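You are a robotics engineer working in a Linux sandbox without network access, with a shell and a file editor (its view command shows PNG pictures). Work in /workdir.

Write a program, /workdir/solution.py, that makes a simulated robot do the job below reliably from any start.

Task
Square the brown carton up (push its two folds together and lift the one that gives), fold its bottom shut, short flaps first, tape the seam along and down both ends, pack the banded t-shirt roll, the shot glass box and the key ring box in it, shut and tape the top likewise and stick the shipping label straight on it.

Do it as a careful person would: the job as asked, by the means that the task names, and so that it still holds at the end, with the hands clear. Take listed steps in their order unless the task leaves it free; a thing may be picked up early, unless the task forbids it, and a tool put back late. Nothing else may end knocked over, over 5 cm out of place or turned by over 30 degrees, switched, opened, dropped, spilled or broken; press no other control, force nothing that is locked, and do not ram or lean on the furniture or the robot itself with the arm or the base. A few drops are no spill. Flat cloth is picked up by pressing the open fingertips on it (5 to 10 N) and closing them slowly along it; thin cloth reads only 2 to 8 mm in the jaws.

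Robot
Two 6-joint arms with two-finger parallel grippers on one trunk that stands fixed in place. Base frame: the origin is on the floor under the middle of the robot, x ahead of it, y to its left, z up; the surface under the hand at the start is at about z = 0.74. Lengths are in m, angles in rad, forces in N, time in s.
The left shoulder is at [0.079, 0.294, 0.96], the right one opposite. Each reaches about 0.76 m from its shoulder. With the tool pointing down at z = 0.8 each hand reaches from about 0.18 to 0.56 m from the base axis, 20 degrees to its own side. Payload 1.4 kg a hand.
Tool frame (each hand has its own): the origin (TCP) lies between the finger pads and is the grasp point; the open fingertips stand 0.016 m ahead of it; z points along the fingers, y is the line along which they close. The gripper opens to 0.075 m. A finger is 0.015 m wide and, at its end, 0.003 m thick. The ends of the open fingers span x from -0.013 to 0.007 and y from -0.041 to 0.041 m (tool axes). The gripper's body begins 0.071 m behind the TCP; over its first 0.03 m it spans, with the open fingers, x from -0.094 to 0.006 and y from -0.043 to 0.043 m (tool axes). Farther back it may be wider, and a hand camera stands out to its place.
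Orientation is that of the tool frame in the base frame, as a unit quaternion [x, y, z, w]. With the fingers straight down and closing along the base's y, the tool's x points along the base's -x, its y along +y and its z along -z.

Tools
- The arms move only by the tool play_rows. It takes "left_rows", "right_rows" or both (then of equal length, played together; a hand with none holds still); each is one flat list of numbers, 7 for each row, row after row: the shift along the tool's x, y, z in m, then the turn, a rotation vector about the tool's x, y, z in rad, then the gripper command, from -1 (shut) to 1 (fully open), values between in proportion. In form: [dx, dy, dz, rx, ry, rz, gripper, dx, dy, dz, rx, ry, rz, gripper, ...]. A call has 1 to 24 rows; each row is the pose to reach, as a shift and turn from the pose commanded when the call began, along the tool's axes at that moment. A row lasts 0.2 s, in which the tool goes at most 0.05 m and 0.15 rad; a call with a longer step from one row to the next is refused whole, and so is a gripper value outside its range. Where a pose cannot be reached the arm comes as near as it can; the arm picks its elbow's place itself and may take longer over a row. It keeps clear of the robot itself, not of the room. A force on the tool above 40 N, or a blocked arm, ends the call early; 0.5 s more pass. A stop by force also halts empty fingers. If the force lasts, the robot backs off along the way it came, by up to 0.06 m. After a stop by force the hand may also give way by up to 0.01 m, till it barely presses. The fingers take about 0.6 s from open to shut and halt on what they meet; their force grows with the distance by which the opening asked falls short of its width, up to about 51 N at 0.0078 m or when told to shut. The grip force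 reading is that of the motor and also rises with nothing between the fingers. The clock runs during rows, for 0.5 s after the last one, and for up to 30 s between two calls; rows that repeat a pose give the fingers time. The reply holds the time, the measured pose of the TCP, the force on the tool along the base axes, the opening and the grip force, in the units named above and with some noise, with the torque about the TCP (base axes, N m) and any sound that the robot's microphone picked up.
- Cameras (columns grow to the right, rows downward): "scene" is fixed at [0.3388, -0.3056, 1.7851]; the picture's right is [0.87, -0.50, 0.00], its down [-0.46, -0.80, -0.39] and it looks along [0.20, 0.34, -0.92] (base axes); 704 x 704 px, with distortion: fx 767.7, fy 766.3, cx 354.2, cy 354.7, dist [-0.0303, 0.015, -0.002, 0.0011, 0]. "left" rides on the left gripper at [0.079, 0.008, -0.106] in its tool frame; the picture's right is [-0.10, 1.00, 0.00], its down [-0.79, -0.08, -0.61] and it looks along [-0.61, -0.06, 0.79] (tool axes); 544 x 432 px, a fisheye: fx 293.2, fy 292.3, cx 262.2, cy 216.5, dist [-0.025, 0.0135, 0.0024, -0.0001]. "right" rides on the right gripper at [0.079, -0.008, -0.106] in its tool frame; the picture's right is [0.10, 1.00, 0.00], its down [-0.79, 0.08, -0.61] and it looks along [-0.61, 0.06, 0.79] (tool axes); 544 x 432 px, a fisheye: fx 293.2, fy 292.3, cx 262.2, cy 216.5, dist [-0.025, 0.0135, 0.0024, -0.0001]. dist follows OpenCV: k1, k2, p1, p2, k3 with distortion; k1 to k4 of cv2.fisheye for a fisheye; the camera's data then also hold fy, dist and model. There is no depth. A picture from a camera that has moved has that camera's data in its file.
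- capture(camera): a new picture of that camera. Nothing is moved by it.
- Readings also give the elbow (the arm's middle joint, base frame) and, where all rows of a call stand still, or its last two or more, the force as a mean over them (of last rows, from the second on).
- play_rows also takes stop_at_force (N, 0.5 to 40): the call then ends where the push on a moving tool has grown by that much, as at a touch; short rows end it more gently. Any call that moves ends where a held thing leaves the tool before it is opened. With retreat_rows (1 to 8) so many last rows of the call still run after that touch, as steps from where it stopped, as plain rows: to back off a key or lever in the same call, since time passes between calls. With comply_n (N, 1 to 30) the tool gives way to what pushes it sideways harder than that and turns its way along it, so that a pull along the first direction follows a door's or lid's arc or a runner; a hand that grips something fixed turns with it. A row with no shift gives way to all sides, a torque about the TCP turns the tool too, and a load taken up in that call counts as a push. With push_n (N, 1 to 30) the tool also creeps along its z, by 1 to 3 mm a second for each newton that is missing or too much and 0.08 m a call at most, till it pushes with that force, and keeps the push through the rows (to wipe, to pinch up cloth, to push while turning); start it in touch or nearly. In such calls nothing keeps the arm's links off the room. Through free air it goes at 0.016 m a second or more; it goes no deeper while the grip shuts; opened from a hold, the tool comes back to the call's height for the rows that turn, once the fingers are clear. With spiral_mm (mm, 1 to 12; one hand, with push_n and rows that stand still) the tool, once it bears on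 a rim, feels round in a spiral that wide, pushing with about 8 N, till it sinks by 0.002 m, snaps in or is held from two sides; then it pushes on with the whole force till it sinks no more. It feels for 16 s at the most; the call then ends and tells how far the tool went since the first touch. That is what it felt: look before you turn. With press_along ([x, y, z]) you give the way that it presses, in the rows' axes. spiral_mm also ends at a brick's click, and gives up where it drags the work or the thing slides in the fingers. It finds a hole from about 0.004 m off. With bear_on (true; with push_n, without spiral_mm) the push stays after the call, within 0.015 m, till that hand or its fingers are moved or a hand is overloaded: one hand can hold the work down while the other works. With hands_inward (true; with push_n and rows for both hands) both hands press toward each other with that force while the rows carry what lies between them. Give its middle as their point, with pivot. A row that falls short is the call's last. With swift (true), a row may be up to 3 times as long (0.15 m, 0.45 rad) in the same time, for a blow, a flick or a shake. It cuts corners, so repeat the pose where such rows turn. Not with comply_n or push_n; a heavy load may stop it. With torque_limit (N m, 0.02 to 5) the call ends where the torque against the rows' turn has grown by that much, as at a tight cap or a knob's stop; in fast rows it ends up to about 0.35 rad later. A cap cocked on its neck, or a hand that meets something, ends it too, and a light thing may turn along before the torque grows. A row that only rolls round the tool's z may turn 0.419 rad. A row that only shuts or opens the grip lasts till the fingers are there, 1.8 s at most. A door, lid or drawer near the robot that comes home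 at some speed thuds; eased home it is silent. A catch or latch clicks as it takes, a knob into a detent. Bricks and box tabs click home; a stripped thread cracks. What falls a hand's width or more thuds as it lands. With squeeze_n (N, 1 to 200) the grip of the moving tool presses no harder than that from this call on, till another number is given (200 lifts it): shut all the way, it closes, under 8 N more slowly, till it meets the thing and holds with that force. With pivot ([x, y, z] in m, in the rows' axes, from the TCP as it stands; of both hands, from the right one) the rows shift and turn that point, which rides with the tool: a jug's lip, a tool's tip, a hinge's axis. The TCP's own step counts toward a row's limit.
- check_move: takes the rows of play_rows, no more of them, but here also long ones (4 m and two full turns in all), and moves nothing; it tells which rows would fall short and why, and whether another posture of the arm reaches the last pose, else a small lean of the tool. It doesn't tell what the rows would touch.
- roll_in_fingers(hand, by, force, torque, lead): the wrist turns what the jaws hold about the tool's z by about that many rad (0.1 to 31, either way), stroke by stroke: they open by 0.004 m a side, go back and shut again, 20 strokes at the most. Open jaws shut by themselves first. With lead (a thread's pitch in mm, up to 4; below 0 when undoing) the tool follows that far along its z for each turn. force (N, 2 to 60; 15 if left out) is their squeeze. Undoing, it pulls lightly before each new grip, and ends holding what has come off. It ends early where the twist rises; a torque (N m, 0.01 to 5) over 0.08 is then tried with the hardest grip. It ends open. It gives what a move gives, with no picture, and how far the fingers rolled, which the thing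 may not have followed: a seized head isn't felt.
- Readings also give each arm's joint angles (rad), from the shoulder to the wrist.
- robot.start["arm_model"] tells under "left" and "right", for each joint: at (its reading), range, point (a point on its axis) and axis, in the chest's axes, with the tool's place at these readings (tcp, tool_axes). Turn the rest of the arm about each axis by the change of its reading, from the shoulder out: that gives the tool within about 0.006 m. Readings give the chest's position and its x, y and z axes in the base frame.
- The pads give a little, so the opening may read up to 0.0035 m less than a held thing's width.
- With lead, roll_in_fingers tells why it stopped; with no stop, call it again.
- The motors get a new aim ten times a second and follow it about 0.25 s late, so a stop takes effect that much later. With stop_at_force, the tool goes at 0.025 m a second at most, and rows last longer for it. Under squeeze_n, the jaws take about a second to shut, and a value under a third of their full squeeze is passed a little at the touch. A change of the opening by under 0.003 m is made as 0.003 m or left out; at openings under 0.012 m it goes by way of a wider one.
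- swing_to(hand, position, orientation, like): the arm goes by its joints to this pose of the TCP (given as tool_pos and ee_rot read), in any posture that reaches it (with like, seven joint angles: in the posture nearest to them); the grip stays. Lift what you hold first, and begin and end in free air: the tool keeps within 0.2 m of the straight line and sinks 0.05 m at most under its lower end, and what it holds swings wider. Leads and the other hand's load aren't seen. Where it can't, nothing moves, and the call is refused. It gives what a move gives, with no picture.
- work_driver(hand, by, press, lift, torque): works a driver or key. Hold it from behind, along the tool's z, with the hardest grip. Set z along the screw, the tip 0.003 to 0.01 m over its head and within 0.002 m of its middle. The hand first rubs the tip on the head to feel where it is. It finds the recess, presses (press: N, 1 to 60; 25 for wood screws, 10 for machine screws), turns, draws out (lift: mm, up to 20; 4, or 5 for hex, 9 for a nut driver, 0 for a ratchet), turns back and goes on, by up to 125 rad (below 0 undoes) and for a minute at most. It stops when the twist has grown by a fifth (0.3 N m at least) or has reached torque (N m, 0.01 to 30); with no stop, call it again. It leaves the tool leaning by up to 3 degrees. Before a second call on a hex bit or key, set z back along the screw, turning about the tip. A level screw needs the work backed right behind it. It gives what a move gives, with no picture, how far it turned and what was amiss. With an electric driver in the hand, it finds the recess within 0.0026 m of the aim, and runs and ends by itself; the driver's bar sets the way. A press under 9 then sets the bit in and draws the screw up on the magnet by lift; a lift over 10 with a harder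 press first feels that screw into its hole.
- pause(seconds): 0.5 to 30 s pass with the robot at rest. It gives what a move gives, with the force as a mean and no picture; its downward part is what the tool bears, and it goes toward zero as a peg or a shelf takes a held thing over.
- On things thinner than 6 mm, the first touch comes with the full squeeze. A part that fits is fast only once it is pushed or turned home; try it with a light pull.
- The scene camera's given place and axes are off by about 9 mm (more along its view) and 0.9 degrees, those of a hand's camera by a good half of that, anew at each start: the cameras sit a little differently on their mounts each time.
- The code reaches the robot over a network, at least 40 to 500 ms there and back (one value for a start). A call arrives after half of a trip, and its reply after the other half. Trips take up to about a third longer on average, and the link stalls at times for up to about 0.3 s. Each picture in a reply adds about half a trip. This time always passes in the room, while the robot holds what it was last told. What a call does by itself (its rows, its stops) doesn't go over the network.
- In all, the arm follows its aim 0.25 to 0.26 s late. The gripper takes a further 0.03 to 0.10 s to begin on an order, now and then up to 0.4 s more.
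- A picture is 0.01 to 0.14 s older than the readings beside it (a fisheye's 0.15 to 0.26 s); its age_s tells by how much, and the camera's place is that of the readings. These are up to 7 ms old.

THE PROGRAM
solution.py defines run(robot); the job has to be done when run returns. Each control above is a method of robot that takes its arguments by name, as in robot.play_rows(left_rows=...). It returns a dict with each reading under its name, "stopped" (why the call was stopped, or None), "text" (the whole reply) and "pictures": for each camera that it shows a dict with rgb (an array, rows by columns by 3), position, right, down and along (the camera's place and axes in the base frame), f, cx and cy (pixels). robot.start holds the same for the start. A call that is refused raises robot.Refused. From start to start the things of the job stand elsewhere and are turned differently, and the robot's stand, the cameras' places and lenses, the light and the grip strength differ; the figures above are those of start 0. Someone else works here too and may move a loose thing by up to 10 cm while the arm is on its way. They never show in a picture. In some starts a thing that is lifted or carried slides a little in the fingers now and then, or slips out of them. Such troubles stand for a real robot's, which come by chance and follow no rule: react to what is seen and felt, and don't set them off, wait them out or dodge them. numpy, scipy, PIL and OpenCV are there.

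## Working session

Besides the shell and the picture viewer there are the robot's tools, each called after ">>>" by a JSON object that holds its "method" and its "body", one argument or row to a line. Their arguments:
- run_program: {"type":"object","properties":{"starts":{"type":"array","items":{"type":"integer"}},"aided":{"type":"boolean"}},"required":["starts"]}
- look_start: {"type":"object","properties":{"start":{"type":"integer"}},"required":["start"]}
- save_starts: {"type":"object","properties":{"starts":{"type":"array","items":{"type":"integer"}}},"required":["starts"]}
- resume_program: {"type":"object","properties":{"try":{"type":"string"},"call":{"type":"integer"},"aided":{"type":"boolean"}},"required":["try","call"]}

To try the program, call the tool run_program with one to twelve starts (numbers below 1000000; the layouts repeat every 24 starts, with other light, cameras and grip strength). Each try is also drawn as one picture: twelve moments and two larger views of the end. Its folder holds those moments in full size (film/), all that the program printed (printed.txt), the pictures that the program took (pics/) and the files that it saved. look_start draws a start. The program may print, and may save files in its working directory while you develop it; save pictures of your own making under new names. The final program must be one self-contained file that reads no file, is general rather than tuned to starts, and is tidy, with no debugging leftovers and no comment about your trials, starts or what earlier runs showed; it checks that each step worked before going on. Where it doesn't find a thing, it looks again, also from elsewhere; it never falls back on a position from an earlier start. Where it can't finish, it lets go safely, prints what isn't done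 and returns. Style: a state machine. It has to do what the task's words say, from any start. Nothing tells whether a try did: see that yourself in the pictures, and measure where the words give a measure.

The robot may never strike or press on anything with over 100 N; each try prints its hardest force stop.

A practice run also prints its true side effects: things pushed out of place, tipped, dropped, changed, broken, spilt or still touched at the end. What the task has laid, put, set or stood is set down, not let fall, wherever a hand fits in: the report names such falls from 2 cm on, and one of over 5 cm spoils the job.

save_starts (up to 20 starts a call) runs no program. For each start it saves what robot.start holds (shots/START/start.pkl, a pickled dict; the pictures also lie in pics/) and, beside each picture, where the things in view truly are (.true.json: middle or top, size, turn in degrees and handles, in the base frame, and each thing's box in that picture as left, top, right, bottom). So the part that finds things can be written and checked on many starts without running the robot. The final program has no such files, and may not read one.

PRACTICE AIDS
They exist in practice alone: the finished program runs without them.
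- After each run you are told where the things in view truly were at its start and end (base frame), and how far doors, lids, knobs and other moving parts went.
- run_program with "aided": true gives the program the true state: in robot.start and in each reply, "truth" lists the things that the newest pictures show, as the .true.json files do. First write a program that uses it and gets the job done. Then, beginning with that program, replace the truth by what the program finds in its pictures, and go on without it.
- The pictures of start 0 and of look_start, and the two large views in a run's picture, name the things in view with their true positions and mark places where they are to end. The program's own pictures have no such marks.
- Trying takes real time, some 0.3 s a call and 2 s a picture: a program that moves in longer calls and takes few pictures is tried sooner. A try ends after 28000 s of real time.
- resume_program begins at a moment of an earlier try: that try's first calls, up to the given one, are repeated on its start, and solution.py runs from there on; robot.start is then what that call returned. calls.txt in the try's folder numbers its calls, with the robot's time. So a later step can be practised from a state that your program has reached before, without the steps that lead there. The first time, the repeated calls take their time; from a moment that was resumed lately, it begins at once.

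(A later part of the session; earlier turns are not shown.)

```bash
cd /workdir; cat src/8_job.py
```

```text
# ---------------------------------------------------------------------------------------------------- poses for steps

# Joint angles at which a hand's camera sees the table from many sides.
CALIBRATION_POSTURES = np.array([(-0.1, -0.8, 2.3, 0.7, 1.4, -1.3), (1.2, 0.6, 1.6, 1.0, 2.2, -1.2), (1.1, 0.6, 1.8, 0.7, 2.7, -0.7),
                                 (0.7, 0.4, 1.3, 1.0, 2.0, 1.0), (0.6, 0.6, 1.5, 0.8, 1.2, 1.4), (0.1, 0.0, 2.7, -0.6, 0.7, 1.1),
                                 (0.0, 0.5, 1.8, 1.2, 0.8, 1.5), (-0.5, 0.8, 1.4, 1.3, 0.8, 0.5)])
LATCH_SPOT, TAPE_SPOT, PACK_SPOT = (0.37, 0.06, 73), (0.425, 0.008, 26.5), (0.35, 0.025, 2)
FLATS = [lying(*spot, FLAT_SHEAR) for spot in grid(np.arange(0.42, 0.471, 0.01), np.arange(-0.04, 0.121, 0.02), range(60, 86, 5))]
CARTON_AREA = [box(level(x, y, TABLE, yaw), [-0.11, -0.08, 0], [0.11, 0.08, 0.25]) for x, y, yaw in (LATCH_SPOT, TAPE_SPOT, PACK_SPOT)]
SPADE_JAWS, HOLD_JAWS = 0.05, 0.07

# The way (x, y, z, yaw) of the axis that the carton swings about: up till it hangs, then down as it rolls off its far edge.
SWING_WAY = ((0.43, 0.01, 0.87, 20), (0.42, 0.02, 0.90, 12), (0.39, 0.022, 0.915, 4), (0.385, 0.025, 0.885, 0), (0.355, 0.025, 0.865, 0),
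             (0.33, 0.025, 0.828, 0))


def top_grip(height, lean=0, flip=0, tilt=0, along=0.0):
    """The grip on a good from above, across its width, in the good's frame."""
    return pose([along, 0, height], rot(UP, flip) @ rot(X, tilt) @ rot(Y, lean) @ DOWN)


def packing_grips(good):
    return np.array([top_grip(good.grip_height, 7, flip) @ pose([0.008, 0, 0]) for flip in (0, 180)])


def carry_grip(lean):
    """The grip on the gun's handle that reaches it wherever it lies, in the gun's frame."""
    return pose([0.03, 0, -0.004], axes_zx([sin(lean), 0, -cos(lean)], -X))


def crease_frame(carton):
    """The frame on the table under the crease that the right wall turns about: x to the far end, y to the left fold."""
    crease = apply(carton.frame, [-HALF_LONG + HALF_WIDE * sin(carton.shear), 0, 0])
    return level(crease[0], crease[1], TABLE, yaw_of(carton.frame) - 90)


def pin_pose(C, x, z, lean=22):
    """The shut left fingers at the near edge of the lowest flap."""
    return C @ tip([x, 0.11, z], axes_zx([sin(lean), 0, -cos(lean)], Y))


def spade_pose(C, angle, radius=None, along=-0.07):
    """The right hand's lower finger under the right wall, when that has risen by the angle."""
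    radius = radius or max(0.136 - 0.0004 * angle, 0.128)
    place = [along, -radius * cos(angle) - 0.002 * sin(angle), 0.001 + radius * sin(angle)]
    axes = rot(UP, max(-15 - yaw_of(C), 0) * cos(angle / 2) ** 2) @ axes_zx([0, 1.4, -1], -X)
    return C @ tip(place, axes, FINGERTIP - np.sign(axes[2, 1]) * SPADE_JAWS / 2 * Y)


def pinch_pose(flap, along, lean, flip, depth=0.062, askew=0):
    """The pinch on a flap's free edge."""
    return flap @ pose([along, 0, depth], rot(X, askew) @ axes_zy([sin(lean), 0, -cos(lean)], flip * Y))


def on_flap(carton, k, angle, along, radius=0.058, off=0.004):
    """The place just outside a flap that is folded in by the angle."""
    return apply(carton.flap(k, angle), [along, -off, radius])


def flap_push(carton, k, angle, force):
    """A push that folds a flap, kept steep so that it does not shove the carton away."""
    return force * (0.6 * cos(angle) * carton.hinge(k)[:3, 1] - UP)


def hold_pose(S, place, across, pitch):
    """The open right fingers astride the seam, in the frame S of the carton's top."""
    axes = axes_zx([cos(across) * cos(pitch), sin(across) * cos(pitch), -sin(pitch)], -heading(across))
    return S @ tip(place, axes, FINGERTIP + 0.007 * X)


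def label_spot(carton):
    """The frame in which the label is to lie: along the carton's top, a little beside the seam."""
    return raised(carton.frame, HALF_HIGH) @ pose([0, 0.022, 0])


def wiper_pose(S, s, y, z=0.0):
    return S @ tip([s, y, z], axes_zx([-0.1, -0.7, -1], Y))


def nip_pose(L, place, pitch, askew, flip, jaws=0.0):
    """The tip of the lower finger at a place in a label's frame, with the jaws one above the other."""
    return L @ tip(place, rot(Y, pitch) @ axes_zy(heading(askew), flip * UP), FINGERTIP - flip * jaws / 2 * Y)


# ------------------------------------------------------------------------------------------------------------ taping

class Stroke:
    """One stroke of the tape gun, whose roller finds the carton's top, walls and edges by feel.

    The roller's places are given in the frame S of the carton's top: s along the seam, z above the top, y beside the seam."""

    WAY_IN = ((-0.03, 0.045, 85, 0.11), (-0.075, 0.035, 94, 0.052), (-0.125, 0.027, 94, 0.025, 5), (-0.141, 0, 94, 0.012, 5))
    ROUND_EDGE = ((0, -0.007), (0, -0.002), (0, 0.001), (0, 0.004), (0, 0.007), (0.001, 0.009), (0.002, 0.011), (0.004, 0.012),
                  (0.006, 0.014), (0.009, 0.015), (0.012, 0.016), (0.013, 0.017), (0.013, 0.017))

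    def __init__(self, arm, eyes, S):
        self.arm, self.eyes, self.S, self.along = arm, eyes, S, S[:3, 0]
        self.grip, self.seen_grip = raised(arm.held.grip, 0.004), None
        self.sounds, self.top, self.near_wall = arm.rig.sounds, 0.0, None

    def pose(self, s, z, slope, y=0.0, lean=0):
        """The hand's pose with the gun's handle raised by the slope and leaning to +y."""
        x_axis, y_axis = -X * cos(slope) - UP * sin(slope), -X * sin(slope) + UP * cos(slope)
        axes = rot(X, -lean) @ np.column_stack([x_axis, y_axis, np.cross(x_axis, y_axis)])
        return self.S @ tip([s, y, self.top + z], axes, ROLLER) @ self.grip

    def move(self, places, push=None, **pace):
        self.arm.move([self.pose(*place) for place in places], push, **pace)

    def roller(self):
        s, _, z = apply(inv(self.S) @ self.arm.at @ inv(self.grip), ROLLER)
        return s, z - self.top

    def check_grip(self):
        """Allows for what the gun has slid in the fingers. Part of what the first look shows is the camera's own error."""
        seen = gun_grip(self.eyes.hand(self.arm), self.arm.at)
        if self.seen_grip is None:
            slid = np.linalg.norm(apply(self.grip @ inv(seen), ROLLER) - ROLLER)
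            self.grip = blend(self.grip, seen, 1 - 0.007 / max(slid, 0.0155))
        else:
            self.grip = self.grip @ inv(self.seen_grip) @ seen
        self.seen_grip = seen

    def expect(self, rips, on_top=False):
        """Makes sure that tape has been heard to come off the roll, and has not snapped."""
        note("roller", 1000 * np.array(self.roller()), self.sounds.count("rip"))
        if on_top and abs(self.roller()[1] - ROLLER_RADIUS) > 0.014:
            raise Trouble("the roller does not run on the carton")
        if "snap" in self.sounds or self.sounds.count("rip") < rips:
            raise Trouble("the tape does not take hold")

    def up_near_end(self):
        self.check_grip()
        self.move([self.WAY_IN[1], (-0.075, 0.006, 94, 0.052)], [ORIGIN, -4 * UP], step=0.006, hold=2)
        self.top = self.roller()[1] - ROLLER_RADIUS
        note("top", self.top)
        # The hanging gun strains the wrist. So the way down ends with a small rise and the push with a lean, which let friction bear a part.
        beside_wall = [(-0.141, z, 94, -0.004, 5) for z in (-0.044, -0.044, -0.04, -0.036)]
        self.move([*self.WAY_IN[1:], *beside_wall], ORIGIN, step=0.02)
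        self.check_grip()
        self.sounds.clear()
        push = 4 * self.along
        self.move([(-0.11, -0.036, 94, -0.004, 5)] * 5, [push] * 3 + [push + lean * self.S[:3, 1] for lean in (0.6, 1.2)], step=0.006, hold=1)
        check("wall", self.S)
        self.expect(0)
        wall = self.near_wall = self.roller()[0]
        for higher in (0, 0.006):
            edge = [(wall + s, z + higher, 94, 0, 5) for s, z in self.ROUND_EDGE]
            self.move([*edge, (wall + 0.021, ROLLER_RADIUS, 95, 0, 4)], [push + 0.5 * UP, *[2.5 * self.along] * (len(edge) - 1), -5.5 * UP], step=0.006)
            note("  edge", 1000 * (self.roller() - np.array([wall, 0])))
            if self.roller()[1] > 0.005:
                break
        else:
            raise Trouble("the roller does not get over the edge")
        self.move([(wall + 0.055, ROLLER_RADIUS, 98)], step=0.008)
        check("top", self.S)
        self.expect(3, on_top=True)

    def along_seam(self):
        self.check_grip()
        self.move([(0.0, ROLLER_RADIUS, 90), (0.06, ROLLER_RADIUS + 0.005, 50)], step=0.01, turn=3.5)
        check("mid", self.S)
        self.expect(6, on_top=True)

    def down_far_end(self):
        self.check_grip()
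        self.move([(self.near_wall + 0.195, ROLLER_RADIUS + 0.007, 42)], step=0.01, turn=3.5)
        z = self.roller()[1]
        for s in self.near_wall + np.arange(0.2, 0.28, 0.005):
            self.move([(s, z, 42)])
            if self.roller()[1] < z - 0.005:
                break
        note("far edge", s - self.near_wall)
        self.move([(self.roller()[0], z - 0.025, 42)], -5 * self.along, step=0.005)
        wall, laid = self.roller()[0], self.sounds.count("rip")
        self.move([(wall, z - 0.012, 42)], step=0.005)
        self.move([(wall, z - 0.03, 42), (wall, z - 0.054, 42)], -5 * self.along - 1.5 * UP, step=0.006)
        check("down", self.S)
        self.expect(laid + 1)
        z = self.roller()[1]
        self.move([(wall + 0.01, z, 45), (wall + 0.045, z + 0.01, 55), (wall + 0.035, 0.05, 60)], ORIGIN, step=0.012)
        note("sounds", Counter(self.sounds))

    def withdraw(self):
        """After a setback: takes the gun off the wall or top that it is at, and up above the carton."""
        s, z = self.roller()
        if self.arm.opening < HANDLE_WIDTH / 2:
            return
        if s < -0.09:
            self.move([(-0.141, min(z, 0), 94, 0.012, 5), *self.WAY_IN[::-1]], ORIGIN, step=0.02)
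        else:
            off = moved(self.arm.at, max(0.15 - s, 0) * (z < 0 < s - 0.09) * self.along)
            self.arm.move([off, raised(off, 0.05 - z)], ORIGIN, step=0.015)


# --------------------------------------------------------------------------------------------------------------- job

class Job(Bench):
    """The state machine. Each state looks at how things stand, does one step, checks it and names the next state."""

    TRIES = 5
    STEPS = ("square the carton up", "fold and tape the bottom", "pack the goods", "fold and tape the top",
             "put the tape gun back", "stick the label on")
    AFTER_SETBACK = {"prise": "place_flat", "square_up": "place_flat", "stand_up": "place_flat", "fold_short": "open_long", "latch": "open_long",
                     "open_long": "close", "shut_long": "close", "tape": "close"}

    def __init__(self, robot):
        super().__init__(robot)
        self.state, self.steps_done, self.setbacks = "calibrate", 0, Counter()
        self.gun_home = self.gun_stand = self.opening_area = None
        self.to_park, self.to_pack = list(GOODS), list(GOODS)

    @property
    def task(self):
        return self.state, self.steps_done, len(self.to_park), len(self.to_pack)

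    def run(self):
        while self.state:
            try:
                self.step()
            except Trouble as trouble:
                print(f"{self.state}: {trouble}")
                self.let_go()
                self.setbacks[self.task] += 1
                if self.setbacks[self.task] >= self.TRIES:
                    print("Not done: " + "; ".join(self.STEPS[self.steps_done:]))
                    return
                self.state = self.AFTER_SETBACK.get(self.state, self.state)

    def step(self):
        if self.left.held or self.right.held:
            raise Trouble("a hand is not free")
        self.state = getattr(self, self.state)()

    def calibrate(self):
        """Works out how far the arms and cameras are off, from how the hands' cameras see the things on the table."""
        for arm in self.arms:
            self.swing_out(arm)
        scene, hand_views = self.eyes.scene(), []
        places = {name: T for name in LOOKS if (T := find_thing(scene, name)) is not None}
        if flat := find_flat(scene):
            places[CARTON] = level(*flat.frame[:3, 3], yaw_of(flat.frame))
        for arm in self.arms:
            for T in Links(arm.side).forward(CALIBRATION_POSTURES)[0]:
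                self.travel(arm, T, 0.0, 0.015)
                arm.move(T, hold=1)
                view = self.eyes.hand(arm)
                hand_views.append((arm.side, arm.read, view))
            self.swing_out(arm)
        marks, after = landmarks(scene, places), self.eyes.scene()
        unmoved = [(middle, look) for middle, look in marks if look.likeness(after, look.points + middle * [1, 1, 0]) > 0.85]
        if len(unmoved) < max(len(marks) - 2, 5):
            raise Trouble("the things have moved meanwhile")
        self.eyes.calibration = calibrated(scene, unmoved, hand_views)
        for arm in self.arms:
            arm.adopt(self.eyes.calibration.links[arm.side])
        return "survey"

    def survey(self):
        """Finds all things, maps the clutter, and picks the places for opening the carton and for the tape gun."""
        for arm in self.arms:
            self.swing_out(arm)
        table, view = WHOLE_TABLE, self.eyes.scene()
        carton, places = find_flat(view) or self.search(CARTON, find_flat, table[np.abs(table[:, 1] - 0.05) < 0.2]), {}
        for name in LOOKS:
            places[name] = find_thing(view, name)
            if places[name] is None:
                side = 1 if name == GUN or (name in GOODS and GOODS[name].hand == "left") else -1
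                places[name] = self.search(name, lambda other: find_thing(other, name), table[side * table[:, 1] > 0])
        self.carton, self.places, self.gun_home = carton, places, places[GUN]
        corners = ((self.left, 0.55, 0.44), (self.left, 0.3, 0.36), (self.right, 0.3, -0.36))
        self.clutter = clutter_map([view, *(self.peer(arm, np.array([x, y, TABLE])) for arm, x, y in corners)], self.room().boxes)
        grips = [[TAPE_GRIP], [carry_grip(lean) for lean in (15, 25, 35)]]
        spots = grid(np.arange(0.34, 0.59, 0.015), np.arange(0.15, 0.37, 0.015), np.arange(50, 101, 10))
        self.gun_stand = self.free_spot(GUN, spots, level(0.47, 0.26, GUN_HEIGHT, 70), self.left, grips, Room(CARTON_AREA, self.clutter))
        flat = max(FLATS, key=lambda flat: self.opening_room(flat, self.room(CARTON, *GOODS)))
        self.opening_area = [flat.boxes()[0], box(crease_frame(flat), [-0.09, -0.27, 0], [0.05, 0, 0.02])]
        return "park"

    def packing_ease(self, name, room):
        """The room that a hand has for taking a good, where it now lies, the way that packing needs."""
        poses = [[T, raised(T, 0.07)] for T in self.find(name) @ packing_grips(GOODS[name])]
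        return ease(getattr(self, GOODS[name].hand), poses, room, hand_balls(jaws_for(name))).max()

    def put_aside(self, name, room):
        """Moves a good, by whatever grip reaches it, to a free spot from where it can be packed."""
< truncated lines 287-600 >
... the first long flap is folded over their edges."""
        left, right, carton, F = self.left, self.right, self.carton, self.carton.frame

        def skid(x, y, height, pitch):
            """The fingertips on one short flap; at the flattest pitch the hand's body bears on the other."""
            return F @ tip([x, y, 0.047 + height], axes_zx([-cos(pitch), 0, -sin(pitch)], UP), FINGERTIP - 0.013 * X)

        def end_pinch(lean):
            """The pinch on the long flap's near end: the flatter it is, the better the hand clears the other long flap."""
            bends = [pinch_pose(carton.flap(1, angle), 0.085, -lean, -1) for angle in np.linspace(carton.flaps[1], 72, 12)]
            return [raised(backed(bends[0], 0.01), 0.035), *bends, backed(bends[-1], 0.045)]

        def finger(angle):
            return tip(on_flap(carton, 1, angle, -0.04), F[:3, :3] @ axes_zx([-0.5, -0.6, -1], Y))

        lean = max((lean for lean in range(66, 77) if right.reach(end_pinch(lean)).min() > 0.08), default=66)
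        note("lean", lean)
        before, grip, *bent, after = end_pinch(lean)
        self.rest(right)
        self.travel(left, skid(-0.074, -0.008, 0.062, 59), 0.0, 0.012)
        left.load = Load(point=np.array([-0.05, 0, -0.025]))
        way = ((-0.073, -0.008, 0.042, 59), (-0.06, -0.008, 0.027, 59), (-0.058, -0.012, 0.015, 53), (-0.058, -0.028, 0.008, 47), (-0.058, -0.028, -0.008, 47))
        left.move([skid(*place) for place in way], [-force * UP for force in (0, 2, 3, 4, 5)], step=0.008)
        if left.miss > 0.025:
            raise Trouble("the fingers do not get down on the short flaps")
        self.carton = carton.folded(0, 90).folded(2, 90)
        check("skid")
        self.travel(right, before, 0.05, 0.012)
        right.move(grip, step=0.02)
        if right.grip(0) < 0.0012:
            raise Trouble("the flap is not in the jaws")
        right.move(bent, hold=2)
        if not right.pinching:
            right.move(bent[::-2] + [grip])
            raise Trouble("the flap does not give")
        self.carton = self.carton.folded(1, 70)
        check("bent")
        left.move(raised(left.goal, 0.083), ORIGIN, step=0.02)
        left.load = Load()
        self.travel(left, raised(finger(70), 0.025), 0.0, 0.012)
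        left.move([finger(72)] * 2, [ORIGIN, flap_push(carton, 1, 72, 5)], step=0.008)
        check("finger")
        right.grip(0.016)
        right.move(after, step=0.02)
        left.move([finger(80), finger(90)], [flap_push(carton, 1, 80, 6), -7 * UP], step=0.008, hold=2)
        check("pressed")
        left.move([*(finger(a) for a in (80, 60, 40, 25)), raised(finger(25), 0.03)], ORIGIN)
        self.carton = self.carton.folded(1, 40).folded(0, 86).folded(2, 86)
        if min(self.find_carton().flaps[k] for k in SHORT_FLAPS) < 75:
            raise Trouble("a short flap has not stayed under the long one")
        return "shut_long"

    def shut_long(self):
        """Folds both long flaps down and holds them with the right fingers astride the seam."""
        self.find(GUN)
        stuck_down = min(self.find_carton().flaps) > 80
        if not stuck_down and not self.at_spot(TAPE_SPOT):
            self.fold(self.right, 3, TAPE_SPOT)
        if self.carton.flaps[3] < (30 if self.to_pack else 22):
            self.fold(self.right, 3, TAPE_SPOT, 77 if self.to_pack else 65)
        left, right, carton, F = self.left, self.right, self.carton, self.carton.frame

        def finger(angle):
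            return tip(on_flap(carton, 1, angle, 0.055, 0.06), F[:3, :3] @ axes_zx([0.4, -0.9, -1], Y))

        def fork(angle):
            return hold_pose(F, apply(inv(F), on_flap(carton, 3, angle, 0.067, 0.056)) + heading(145) * HOLD_JAWS / 2, 55, 42)

        self.rest(right)
        self.travel(left, moved(finger(carton.flaps[1] - 15), 0.01 * F[:3, 1]), 0.0, 0.015)
        self.travel(right, raised(fork(carton.flaps[3] - 10), 0.04), HOLD_JAWS, 0.015)
        right.move(fork(carton.flaps[3] - 10), step=0.02)
        steps = (((38, 0), (30, 0)), ((50, 2), (40, 1.5)), ((60, 3), (46, 2.5)), ((75, 4.5), (46, 2.5)), ((90, 7), (46, 2.5)),
                 ((90, 7), (60, 3.5)), ((90, 7), (75, 4.5)), ((90, 7), (90, 7)))[-1 if stuck_down else 0:]
        self.rig.go({left: [finger(a) for (a, _), _ in steps], right: [fork(a) for _, (a, _) in steps]}, step=0.006,
                    push={left: [flap_push(carton, 1, *step) for step, _ in steps], right: [flap_push(carton, 3, *step) for _, step in steps]})
        check("shut")
        self.rig.go({}, push={left: ORIGIN, right: -14 * UP})
        left.move(raised(finger(85), 0.05))
        self.carton = replace(carton, shear=0.0, flaps=(90.0,) * 4)
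        S = raised(self.find_carton([left], find_held_shut).frame, HALF_HIGH)
        _, beside, above = apply(inv(S) @ right.at, FINGERTIP + grid([0.007], [-HOLD_JAWS / 2, HOLD_JAWS / 2], [0])).T
        note("held", beside, above)
        if above.max() > 0.008 or min(beside.max(), -beside.min()) < 0.006:
            raise Trouble("the fingers do not hold both long flaps down")
        return "tape"

    def tape(self):
        """Lays one strip up the near end, along the seam and down the far end, while the right hand holds the carton."""
        left, right, S = self.left, self.right, raised(self.carton.frame, HALF_HIGH)
        self.pick_up(GUN, left, lambda place: TAPE_GRIP, [left])
        stroke, hold = Stroke(left, self.eyes, S), hold_pose(S, [-0.055, -0.005, 0], 45, 55)
        self.travel(left, stroke.pose(*Stroke.WAY_IN[0]))
        try:
            stroke.up_near_end()
            right.move([right.goal, raised(right.goal, 0.03)], ORIGIN, step=0.02)
            self.travel(right, hold_pose(S, [-0.07, -0.10, 0.03], 55, 45), margin=0.012)
            stroke.along_seam()
            self.travel(right, raised(hold, 0.025), margin=0.012)
            right.move([hold, hold], [ORIGIN, -14 * UP], step=0.008)
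            stroke.down_far_end()
        except Trouble:
            stroke.withdraw()
            raise
        right.move([right.goal, raised(right.goal, 0.04)], ORIGIN, step=0.02)
        self.set_down(left, self.gun_stand)
        carton = self.find_carton()
        note("taped", seam_taped(self.view, carton))
        if min(carton.flaps) < 80 or seam_taped(self.view, carton) < 0.85:
            raise Trouble("the tape does not cover the seam")
        self.steps_done += 1
        return "turn_over" if self.to_pack else "return_gun"

    def turn_over(self):
        """Lifts the carton between two fingertips, low on its long walls, so that its own weight swings it upright."""
        if max(self.find_carton(finder=find_half_shut).flaps) < 45:
            return "pack"
        F = self.carton.frame
        first = (*apply(F, [0.014 + 0.005 * self.setbacks[self.task], 0, -0.038]), yaw_of(F))

        def fingers(arm, stop, out=0.0):
            axes = rot(UP, -0.35 * stop[3] * (arm is self.right)) @ axes_zx([0.23, -0.82 * arm.side, -0.52], -X)
            return level(*stop) @ tip([0, arm.side * (HALF_WIDE + out), 0], axes, FINGERTIP + 0.007 * X)

        def carry(stops, **pace):
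            self.rig.go({arm: [fingers(arm, stop) for stop in stops] for arm in self.arms}, **pace,
                        push={arm: [0.5 * UP - 12 * arm.side * heading(stop[3] + 90) for stop in stops] for arm in self.arms})

        for arm in self.arms:
            self.travel(arm, fingers(arm, first, 0.03), 0.0)
        self.rig.go({arm: fingers(arm, first) for arm in self.arms}, step=0.01)
        carry([first], hold=2)
        carry(SWING_WAY[:3], step=0.005, hold=10)
        check("hanging")
        carry(SWING_WAY[3:], step=0.008)
        self.rig.go({}, push=dict.fromkeys(self.arms, ORIGIN))
        self.rig.go({arm: fingers(arm, SWING_WAY[-1], 0.03) for arm in self.arms}, step=0.015)
        self.carton = self.carton.reversed().at(level(*PACK_SPOT[:2], TABLE + HALF_HIGH, PACK_SPOT[2]))
        if max(self.find_carton(finder=find_half_shut).flaps) > 45:
            raise Trouble("the carton has not come over")
        return "pack"

    def in_carton(self, name):
        """Whether a good left the hand between the carton's walls, and is not seen anywhere else."""
        def within(T):
            return T is None or (np.abs(apply(inv(self.carton.frame), T[:3, 3])[:2]) < [HALF_LONG + 0.015, HALF_WIDE + 0.015]).all()

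        return within(self.places[name]) and within(find_thing(self.view, name))

    def pack(self):
        """Lays the roll along the right wall and stacks the two boxes along the left one."""
        if not self.to_pack:
            self.steps_done = 3
            return "close"
        name = self.to_pack[0]
        good = GOODS[name]
        arm = getattr(self, good.hand)
        self.find_carton()
        if self.in_carton(name):
            del self.places[self.to_pack.pop(0)]
            return "pack"
        if not self.at_spot(PACK_SPOT, 0.025, 14):
            self.fold(self.right, 3, PACK_SPOT)
        if self.packing_ease(name, self.room(name)) < 0.04:
            self.put_aside(name, self.room(name))
        inside = level(*self.carton.frame[:2, 3], TABLE + 2 * BOARD, yaw_of(self.carton.frame))

        def grip_for(place):
            return max(packing_grips(good), key=lambda grip: arm.reach([place @ grip, raised(place @ grip, 0.07)]).min())

        self.rest(arm.other)
        self.pick_up(name, arm, grip_for)
        low = sum(other.size[2] for n, other in GOODS.items() if n not in self.to_pack and other.hand == good.hand) + good.grip_height + 0.003
        stops = ((0, 0, 0.225, -10, 15), (-0.02, 0.5, 0.13, 5, good.lean), (-0.02, 0.7, 0.09, 9, good.lean),
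                 (-0.007, 0.85, 0.06, 8, good.lean), (-0.01, 1, 0, 7, good.lean))

        def way_in(steeper):
            return [inside @ pose([x, -arm.side * share * good.side, max(z, low)], rot(X, -arm.side * lean) @ rot(Y, pitch - steeper * (z > 0)) @ DOWN)
                    for x, share, z, pitch, lean in stops]

        way = way_in(*choose(arm, way_in, grid((0, 4, 8)), self.room(CARTON), hand_balls(0), lambda steeper: 0.02 * steeper))
        self.travel(arm, way[0], margin=0.015)
        try:
            arm.move(way[1:4], step=0.015)
            arm.move(way[4], step=0.01, hold=1)
            note("low", arm.at[:3, 3] - way[4][:3, 3])
            if arm.at[2, 3] - way[4][2, 3] > 0.02:
                raise Trouble(f"the {name} does not get down into the carton")
            arm.load = Load()
            arm.grip(arm.opening + 0.012)
            arm.held, self.places[name] = None, inside
        finally:
            arm.move([T for T in way[3:0:-1] if T[2, 3] > arm.at[2, 3]] + way[:1], step=0.02)
        return "pack"

    def return_gun(self):
        self.move_gun(self.gun_home)
        self.steps_done = 5
        return "label"

    def label(self):
        """Peels the label off by its free end, lays it on the carton far end first, and holds it while the fingers slide out."""
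        left, right, S = self.left, self.right, label_spot(self.find_carton())
        if label_error(self.view, S) is not None:
            return "wipe"
        L, goal = self.find(LABEL), S @ pose(-0.002 * X)

        def nip_place(slope):
            chord = LABEL_LENGTH / 2 - LABEL_NIP[0] - 0.002 * slope / 40
            return np.array([LABEL_LENGTH / 2 - chord * cos(slope), 0, chord * sin(slope)])

        def lay(slope, askew, flip, jaws=0.0):
            return nip_pose(goal, nip_place(slope), 24, askew, flip, jaws)

        def way_in(*option):
            return [backed(nip_pose(L, LABEL_NIP, *option), back) for back in (0.04, 0)]

        holds = [hold for hold in itertools.product(range(-30, 41, 10), (1, -1))
                 if right.reach([lay(40, *hold), moved(lay(4, *hold), -0.04 * goal[:3, 0])]).min() > 0.12]
        pitch, *hold = choose(right, way_in, [(pitch, *hold) for pitch in range(20, 56, 5) for hold in holds], self.room(LABEL), hand_balls(0.04),
                              lambda pitch, askew, _: 0.006 * abs(pitch - 25) + 0.004 * abs(askew))
        note("label", pitch, hold)
        (before, nip), flip = way_in(pitch, *hold), hold[1]
        self.swing_out(left, apply(goal, grid([-0.06, 0, 0.06], [-0.04, 0, 0.04], [0.03, 0.08])), 20)
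        self.travel(right, before, 0.04, 0.015)
        right.move(nip, step=0.01, hold=1)
        right.settle(nip)
        right.grip(0.016)
        right.move(raised(right.goal, 0.012 * sin(pitch)))
        right.grip(0)
        right.move([moved(nip, L[:3, :3] @ shift) for shift in ([-0.003, 0, 0.025], [-0.01, 0, 0.06], [-0.03, 0, 0.12])], step=0.012)
        right.load = Load(np.array([[0, -flip * 0.005, 0.05, 0.035], [0, -flip * 0.02, 0.09, 0.035]]))
        self.travel(right, raised(lay(40, *hold), 0.025), margin=0.015)
        right.load, view = Load(), self.eyes.scene()
        error = label_error(view, goal @ pose(nip_place(40) + 0.025 * UP - LABEL_NIP), (22, 30, 38))
        if error is None and find_thing(view, LABEL, L) is not None:
            raise Trouble("the label has stayed on its feeder")
        if error is not None and (abs(yaw_of(error)) > 2.5 or abs(error[1, 3]) > 0.005):
            goal = goal @ inv(level(0, error[1, 3], 0, yaw_of(error)))
        right.move(raised(lay(40, *hold), 0.015), step=0.015)
        right.move([raised(lay(40, *hold), -0.003)] + [lay(slope, *hold) for slope in (30, 20, 12, 4)], step=0.007)
        self.travel(left, wiper_pose(S, 0.015, 0, 0.03), 0.04, 0.015)
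        left.move(wiper_pose(S, 0.015, 0), -6 * UP, step=0.01, hold=2)
        right.jaws = 0.012
        right.move(lay(4, *hold, 0.012), hold=3)
        out = moved(lay(4, *hold, 0.012), -0.04 * goal[:3, 0])
        right.move([out, raised(out, 0.03)], step=0.008)
        self.rest(right, 20)
        left.move(raised(left.goal, 0.012), ORIGIN, step=0.02)
        return "wipe"

    def wipe(self):
        """Wipes the label down from its middle outward."""
        left, S = self.left, label_spot(self.carton)
        self.rest(self.right, 20)
        self.travel(left, wiper_pose(S, 0, 0, 0.012), 0.04, 0.015)
        for y in (0, -0.024, 0.024):
            left.move(wiper_pose(S, 0, y, 0.012), step=0.02)
            left.move([wiper_pose(S, s, y) for s in (0, 0.032, -0.032)], -6 * UP, step=0.01)
            left.move(raised(left.goal, 0.012), ORIGIN, step=0.02)
        self.rest(left, 20)
        return "inspect"

    def inspect(self):
        """Looks whether the label lies straight on the shut carton, with both hands clear."""
        S = label_spot(self.find_carton())
        error = self.search(LABEL, lambda view: label_error(view, S), apply(S, PRINT_LOOK.points[::50] * [1, 1, 0]))
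        if abs(yaw_of(error)) > 5:
            print(f"The label is {abs(yaw_of(error)):.0f} degrees askew.")
        for arm in self.arms:
            self.rest(arm, 20)
        self.steps_done = 6
        return None


def run(robot):
    Job(robot).run()
```

```bash
cd /workdir; sed -n 285,602p src/8_job.py
```

```text
    def put_aside(self, name, room):
        """Moves a good, by whatever grip reaches it, to a free spot from where it can be packed."""
        good = GOODS[name]
        arm = getattr(self, good.hand)

        def grip_for(place):
            def poses(*option):
                return [backed(place @ top_grip(good.grip_height, *option), back) for back in (0, 0.065)]

            options = itertools.product(range(-50, 51, 10), (0, 180), (0, -10, 10, -18, 18, -26, 26), (0, -0.022, 0.022))
            return top_grip(good.grip_height, *choose(arm, poses, options, self.room(name), hand_balls(jaws_for(name)),
                                                      lambda lean, flip, tilt, along: 0.004 * abs(lean) + 0.012 * abs(tilt) + 4 * abs(along)))

        grip = self.pick_up(name, arm, grip_for)
        spots = grid(np.arange(0.24, 0.62, 0.02), arm.side * np.arange(0.18, 0.6, 0.02), np.arange(-180, 180, 15))
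        liked = level(0.27, arm.side * 0.32, TABLE, 0 if grip[0, 0] < 0 else 180)
        self.set_down(arm, self.free_spot(name, spots, liked, arm, [[grip], packing_grips(good)], room))

    def park(self):
        """Moves the next good out of the area that the carton and the gun need."""
        if not self.to_park:
            return "place_flat"
        name = self.to_park[0]
        room = Room(self.room(name).boxes + CARTON_AREA + self.opening_area + thing_boxes(GUN, self.gun_stand), self.clutter)
        if self.packing_ease(name, room) < 0.15 or room.distances(box_points(thing_boxes(name, self.places[name])[0], 4)).min() < 0.025:
            self.put_aside(name, room)
        self.to_park.pop(0)
        return "park"

    def opening_room(self, flat, room):
        """How much room the hands and the walls have if the flat carton is opened where it is (1 for a comfortable amount)."""
        C = crease_frame(flat)
        pins = [pin_pose(C, -0.139, 0.025, 33), pin_pose(C, -0.12, -0.012)]
        spades = [spade_pose(C, 0, 0.172), spade_pose(C, 5, 0.18), spade_pose(C, 5, 0.175, -0.03), spade_pose(C, 140, along=-0.03)]
        hand = room.clearances(self.right, self.right.solve(spades)[0], hand_balls(SPADE_JAWS))[:, 1 + len(STAND):].min()
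        walls = np.vstack([box_points(flat.boxes()[0], 8), apply(C, grid(np.linspace(-0.125, 0.125, 8), [0.26], [0.05]))])
        return min(self.left.reach(pins).min() / 0.2, self.right.reach(spades).min() / 0.2, hand / 0.02 + 0.5, room.distances(walls).min() / 0.025)

    def slide_flat(self, goal):
        """One stroke of two pressing fingertips that takes the flat carton toward a goal, by 50 degrees at most."""
        yaw = yaw_of(self.carton.frame)
        turn = wrapped(yaw_of(goal) - yaw)
        stroke = turn / np.ceil(max(abs(turn), 1) / 50)
        start, end = level(*self.carton.frame[:2, 3], TABLE, yaw), level(*goal[:2, 3], TABLE, yaw + stroke)
        room, outline = self.room(CARTON), grid(np.linspace(-0.18, 0.18, 9), np.linspace(-0.125, 0.125, 7), [0.005])

        def way_by(dx, dy, late):
            middle = level(*(start[:2, 3] + end[:2, 3]) / 2 + [dx, dy], TABLE, yaw + late * stroke)
            last = end if stroke == turn else moved(end, [dx, dy, 0])
            return [blend(A, B, t) for A, B in ((start, middle), (middle, last)) for t in (0.34, 0.67, 1)]

        def cost(option):
            points = np.array([apply(T, outline) for T in way_by(*option)])
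            clear = np.minimum(room.distances(points).min((1, 2)), points[..., 0].min(1) - 0.165)
            return np.hypot(*option[:2]) + 0.02 * abs(option[2] - 0.5) + 5 * np.maximum(0.012 - clear, 0).sum()

        way = way_by(*min(itertools.product((0, -0.02, 0.02, 0.04), np.arange(-0.06, 0.061, 0.02), (0.5, 0.1, 0.9)), key=cost))

        def finger_way(arm):
            def poses(lean, swing):
                outward = arm.side * heading(90 - yaw - stroke / 2 + swing)
                spot = outward / np.abs(outward[:2] / [0.15, 0.1]).max()
                return [tip(apply(T, spot), axes_zx([sin(lean), -0.25 * arm.side, -cos(lean)], -X)) for T in (start, *way)]

            options = grid(range(-10, 41, 5), range(-30, 31, 10))
            return poses(*choose(arm, poses, options, room, hand_balls(0), lambda lean, swing: 0.004 * (abs(lean) + abs(swing))))

        fingers = {arm: finger_way(arm) for arm in self.arms}
        for arm, poses in fingers.items():
            self.travel(arm, raised(poses[0], 0.045), 0.0)
        self.rig.go({arm: [raised(poses[0], 0.006)] * 2 for arm, poses in fingers.items()}, step=0.008, hold=1,
                    push=dict.fromkeys(self.arms, [ORIGIN, -5 * UP]))
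        fingers = {arm: np.array([moved(T, (arm.at - poses[0])[:3, 3]) for T in poses]) for arm, poses in fingers.items()}
        self.rig.go({arm: poses[1:] for arm, poses in fingers.items()}, step=0.012, hold=1,
                    push={arm: 2 * unit(np.diff(poses[:, :3, 3], axis=0) + 1e-6) - 5 * UP for arm, poses in fingers.items()})
        for _ in range(2):
            lags = {arm: (poses[-1] - arm.at)[:3, 3] * [1, 1, 0] for arm, poses in fingers.items()}
            note("lags", [(1000 * lag).round() for lag in lags.values()])
            self.rig.go({arm: moved(arm.goal, np.clip(lag, -0.012, 0.012)) for arm, lag in lags.items()}, step=0.006)
        self.rig.go({arm: [arm.at, raised(arm.at, 0.045)] for arm in self.arms}, step=0.02, push=dict.fromkeys(self.arms, ORIGIN))
        self.carton = lying(*way[-1][:2, 3], yaw_of(way[-1]), FLAT_SHEAR)

    def place_flat(self):
        """Slides the flat carton to where it can be opened, with its bottom end toward the robot."""
        for _ in range(8):
            carton = self.find_carton()
            if carton.standing:
                return "fetch_gun"
            if carton.shear < 78:
                return "square_up" if carton.shear > 15 else "stand_up"
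            now, *rooms = np.minimum([self.opening_room(flat, self.room(CARTON)) for flat in (carton, *FLATS)], 1.3)
            note("opening room", now, max(rooms))
            if now > min(max(rooms) - 0.35, 0.8) and 53 < yaw_of(carton.frame) < 92:
                return "prise"
            self.slide_flat(FLATS[np.argmax([room - np.dot(apart(flat.frame, carton.frame), (1, 0.003)) for flat, room in zip(FLATS, rooms)])].frame)
        raise Trouble("the flat carton does not follow the fingers")

    def prise(self):
        """Pins the lowest flap by the ledge that juts out, then pushes the right fold toward the left one and lifts it."""
        left, right, C = self.left, self.right, crease_frame(self.carton)
        feel = {left: pin_pose(C, -0.139, 0), right: spade_pose(C, 0, 0.172)}
        for arm, jaws in zip(self.arms, (0.0, SPADE_JAWS)):
            self.travel(arm, raised(feel[arm], 0.025), jaws, 0.015)
        self.rig.go({arm: raised(T, -0.007) for arm, T in feel.items()}, step=0.003, hold=1)
        floor = {arm: arm.at[2, 3] - T[2, 3] for arm, T in feel.items()}
        hover = {left: raised(feel[left], floor[left] + 0.004), right: raised(feel[right], floor[right] + 0.002)}
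        self.rig.go(hover, step=0.005)
        for arm, T in hover.items():
            arm.settle(T, 2)
        left.move(moved(left.goal, 0.018 * C[:3, 0]), step=0.003)
        note("slid", left.at[2, 3] - feel[left][2, 3] - floor[left])
        ledge = moved(left.goal, 0.003 * C[:3, 0] - 0.005 * UP)
        left.move([ledge, ledge], [ORIGIN, 3 * C[:3, 0] - 12 * UP], step=0.003, hold=1)
        note("ledge", left.at[2, 3] - feel[left][2, 3] - floor[left], list(floor.values()), apply(inv(C) @ left.at, FINGERTIP))
        if left.at[2, 3] - feel[left][2, 3] - floor[left] > 0.0048:
            raise Trouble("the fingers have missed the ledge")

        def spade(angle):
            return raised(spade_pose(C, angle), (floor[right] + 0.001) * cos(angle))

        right.move(spade(0), step=0.004)
        right.move([spade(a) for a in range(2, 25, 2)])
        note("lag", right.at[:3, 3] - right.goal[:3, 3])
        if right.goal[2, 3] - right.at[2, 3] < 0.007:
            raise Trouble("the fold rises without the walls opening")
        right.move([spade(a) for a in range(26, 47, 2)], hold=2)
        check("up")
        right.move([spade(a) for a in range(40, 4, -5)] + [spade_pose(C, 5, 0.18)], step=0.02)
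        self.unpin()
        self.carton = lying(*apply(C, [0.005, HALF_LONG - HALF_WIDE * sin(77), 0])[:2], yaw_of(C) + 90, 77.0)
        check("prised")
        return "square_up"

    def unpin(self):
        self.left.move([self.left.at, raised(backed(self.left.at, 0.03), 0.005)], ORIGIN, step=0.01)

    def square_up(self):
        """Pins the lowest flap further in and takes the walls well past square, from where they spring back to it."""
        left, right, C = self.left, self.right, crease_frame(self.carton)
        risen = np.clip(82 - self.carton.shear, 3, 50)

        def spade(angle, radius=None):
            return spade_pose(C, angle, radius, -0.03)

        self.travel(left, pin_pose(C, -0.139, 0.025, 33), 0.0, 0.015)
        self.travel(right, spade(risen, 0.177), SPADE_JAWS, 0.015)
        pin = pin_pose(C, -0.111, 0, 33)
        left.move([pin_pose(C, -0.135, 0.013, 33), raised(pin, 0.013), pin, pin], [ORIGIN] * 3 + [-15 * UP], step=0.005, hold=1)
        note("pin", left.at[2, 3] - pin[2, 3])
        right.move(spade(risen), step=0.01)
        right.move([spade(a) for a in np.linspace(risen, 140, 30)], hold=4)
        check("over")
        right.move([spade(a) for a in range(135, 54, -10)] + [spade(45, 0.16)])
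        self.unpin()
        self.carton = lying(*apply(C, [0, HALF_LONG, 0])[:2], yaw_of(C) + 90, 4.0)
        if abs(self.find_carton().shear) > 15:
            raise Trouble("the carton has not stayed square")
        return "stand_up"

    def stand_up(self):
        """Takes the tube by its upper bottom flap and stands it up, bottom upward."""
        right, carton = self.right, self.carton
        goal = carton.at(level(*LATCH_SPOT[:2], TABLE + 0.125, LATCH_SPOT[2]))

        def way(along, lean, flip, askew):
            poses = []
            for t, lift in ((0, 0), (0, 0.06), (0.25, 0.075), (0.5, 0.075), (0.75, 0.06), (1, 0.03), (1, 0)):
                flap = carton.at(raised(blend(carton.frame, goal.frame, t), lift)).flap(3, 0)
                poses.append(pinch_pose(flap, along, lean, flip, 0.054, askew + t * (5 - askew)))
            return [backed(poses[0], 0.055), *poses, backed(poses[-1], 0.05)]

        options = itertools.product(np.arange(-0.025, 0.051, 0.0125), range(20, 51, 5), (1, -1), (10, 14, 18, 22))
        best = choose(right, way, options, self.room(CARTON), hand_balls(0.02),
                      lambda along, lean, flip, askew: 2 * abs(along) + 0.002 * lean + 0.012 * askew)
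        note("stand", best)
        before, grip, *lifted, down, after = way(*best)
        self.rest(self.left)
        self.travel(right, before, 0.06, 0.015)
        right.move(grip, step=0.015)
        if right.grip(0) < 0.0012:
            raise Trouble("the flap is not in the jaws")
        right.move(lifted, step=0.025, turn=5)
        right.move(down, step=0.01, hold=1)
        right.grip(0.04)
        right.move(after)
        self.carton = goal
        if not self.find_carton().standing:
            raise Trouble("the carton does not stand")
        self.steps_done = 1
        return "fetch_gun"

    def move_gun(self, goal):
        """Carries the gun to a place, with a change of grip on the way if no one grip suits both ends."""
        left, room, grips = self.left, self.room(GUN), [carry_grip(lean) for lean in range(0, 61, 5)]

        def eases(place):
            poses = [[T, backed(T, 0.065), raised(T, 0.06)] for T in place @ grips]
            return np.minimum(ease(left, poses, room, hand_balls(0.03)), 0.35) - 0.002 * np.arange(len(grips))

        for _ in range(4):
            place, stop = self.find(GUN), goal
            if near(place, goal, 0.02, 8):
                return
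            here, there = eases(place), eases(goal)
            if np.minimum(here, there).max() < min(0.2, here.max() - 0.05, there.max() - 0.05):
                spots = grid(np.arange(0.42, 0.6, 0.015), np.arange(0.2, 0.37, 0.015), np.arange(0, 71, 10))
                stop = self.free_spot(GUN, spots, blend(place, goal, 0.5), left, [[grips[np.argmax(end)]] for end in (here, there)], room)
            self.pick_up(GUN, left, lambda T: grips[np.argmax(np.minimum(eases(T), eases(stop)))])
            self.set_down(left, stop)
        raise Trouble("the tape gun does not get to its place")

    def fetch_gun(self):
        """Lays the tape gun where the left hand can take it the way that taping needs."""
        self.move_gun(self.gun_stand)
        return "close"

    def close(self):
        """Looks how far the flaps at the upper end are folded."""
        short = min(self.find_carton().flaps[k] for k in SHORT_FLAPS)
        return "fold_short" if short < 40 else "latch" if short < 75 else "shut_long"

    def open_long(self):
        """After a setback: bends the long flaps back out if they lean into the short flaps' way."""
        flaps = self.find_carton().flaps
        for k in LONG_FLAPS:
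            if flaps[k] > 4 and min(flaps[i] for i in SHORT_FLAPS) < 75:
                angle = -20 - 0.4 * flaps[k]
                self.fold(max(self.arms, key=lambda arm: len(self.pinches(arm, k, LATCH_SPOT, angle))), k, LATCH_SPOT, angle)
        return "close"

    def at_spot(self, spot, distance=0.016, angle=4.5):
        return near(self.carton.frame, level(spot[0], spot[1], self.carton.frame[2, 3], spot[2]), distance, angle)

    def slid_to(self, spot):
        return self.carton if self.at_spot(spot) else self.carton.at(level(spot[0], spot[1], self.carton.frame[2, 3], spot[2]))

    def pinches(self, arm, k, spot, angle=None):
        """The pinches (along, lean, flip) on a flap that a hand can reach: now, with the carton at a spot, and bent to the angle.
        A long flap that is to be bent inward is taken by its end."""
        if k in LONG_FLAPS and (angle or 0) > 0:
            options = grid([-0.093], range(54, 71, 4), [1])
        else:
            options = grid(np.linspace(-1, 1, 5) * (0.08 if k in LONG_FLAPS else 0.03), range(-50, 51, 10), (1, -1))
        there = self.slid_to(spot)
        poses = np.array([[pinch_pose(flap, *option) for flap in (self.carton.flap(k), there.flap(k), there.flap(k, angle))] for option in options])
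        return options[(arm.reach(np.hstack([poses[:, :2], poses[:, :2] @ pose(-0.045 * UP)])).min(1) > 0.08) & (arm.reach(poses[:, 2]) > 0.02)]

    def fold(self, arm, k, spot, angle=None):
        """Pinches a flap, slides the carton by it to a spot, and breaks its crease by bending it to the angle.
        If that flap is out of reach, the carton is first fetched by another."""
        if not len(self.pinches(arm, k, spot, angle)) and not self.at_spot(LATCH_SPOT):
            others = [(len(self.pinches(hand, i, LATCH_SPOT)), hand, i) for hand in self.arms for i in range(4) if self.carton.flaps[i] < 50]
            count, hand, i = max(others, key=lambda other: other[0], default=(0, arm, k))
            if count:
                self.fold(hand, i, LATCH_SPOT)
        here, there, options = self.carton, self.slid_to(spot), self.pinches(arm, k, spot, angle)
        if not len(options):
            raise Trouble(f"the {arm.name} hand cannot reach the flap")
        now = here.flaps[k]
        last = now if angle is None else angle

        def poses(*option):
            first, *later = (pinch_pose(flap, *option) for flap in (here.flap(k), there.flap(k), there.flap(k, last)))
            return [backed(first, 0.045), first, *later]

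        room = Room(self.room(CARTON).boxes + there.boxes(k), self.clutter)
        grip = choose(arm, lambda *o: poses(*o)[2:], options, room, hand_balls(0.004), lambda along, lean, flip: 0.001 * abs(lean) + 0.5 * abs(along))
        note("fold", arm.name, k, grip)
        self.rest(arm.other)
        self.travel(arm, poses(*grip)[0], 0.05, 0.015)
        arm.move(poses(*grip)[1], step=0.02)
        if arm.grip(0) < 0.0012:
            raise Trouble("the flap is not in the jaws")
        if there is not here:
            way = [raised(pinch_pose(here.at(blend(here.frame, there.frame, t)).flap(k), *grip), 0.004) for t in (0.25, 0.5, 0.75, 1)]
            arm.move(way, step=0.02, turn=4.5)
            arm.settle(way[-1])
            self.carton = there
        if angle is not None:
            arm.move([pinch_pose(there.flap(k, a), *grip) for a in np.linspace(now, angle, 9)[1:]], hold=2)
            blocked = not arm.pinching
            last = now if blocked else max(now, angle / 2) if angle > 0 else angle / 4
            arm.move([pinch_pose(there.flap(k, a), *grip) for a in np.linspace(angle, last, 4)[1:]])
            if blocked:
                raise Trouble("the flap does not give")
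        arm.grip(0.04)
        arm.move(backed(pinch_pose(there.flap(k, last), *grip), 0.05))
        self.carton = there.folded(k, last)
        self.find_carton()

    def fold_short(self):
        """Breaks the creases of the short flaps and sweeps both in past square, so that they stay half shut."""
        for k in SHORT_FLAPS:
            if self.carton.flaps[k] < 15:
                self.fold(self.left, k, LATCH_SPOT, 50)
        if not self.at_spot(LATCH_SPOT):
            self.fold(self.right, 3, LATCH_SPOT)
        carton = self.carton

        def fingers(arm, angles):
            s, k = arm.side, 0 if arm is self.left else 2
            axes = [rot(X, -7.5 - 2.5 * s) @ axes_zx([-s * sin(22 - 0.07 * a), 0, -cos(22 - 0.07 * a)], Y) for a in angles]
            return [tip(on_flap(carton, k, a, 0.025 * s), carton.frame[:3, :3] @ R) for a, R in zip(angles, axes)]

        for arm in self.arms:
            self.travel(arm, fingers(arm, [5])[0], 0.0, 0.012)
        self.rig.go({arm: fingers(arm, range(10, 106, 5)) for arm in self.arms}, hold=2)
        check("swept")
        self.rig.go({arm: [*fingers(arm, range(95, 34, -10)), raised(*fingers(arm, [35]), 0.04)] for arm in self.arms})
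        self.carton = carton.folded(0, 53).folded(2, 53)
        if min(self.find_carton().flaps[k] for k in SHORT_FLAPS) < 40:
            raise Trouble("a short flap has sprung back")
        return "latch"

    def latch(self):
        """Holds both short flaps down with the left fingers while the first long flap is folded over their edges."""
        left, right, carton, F = self.left, self.right, self.carton, self.carton.frame
```

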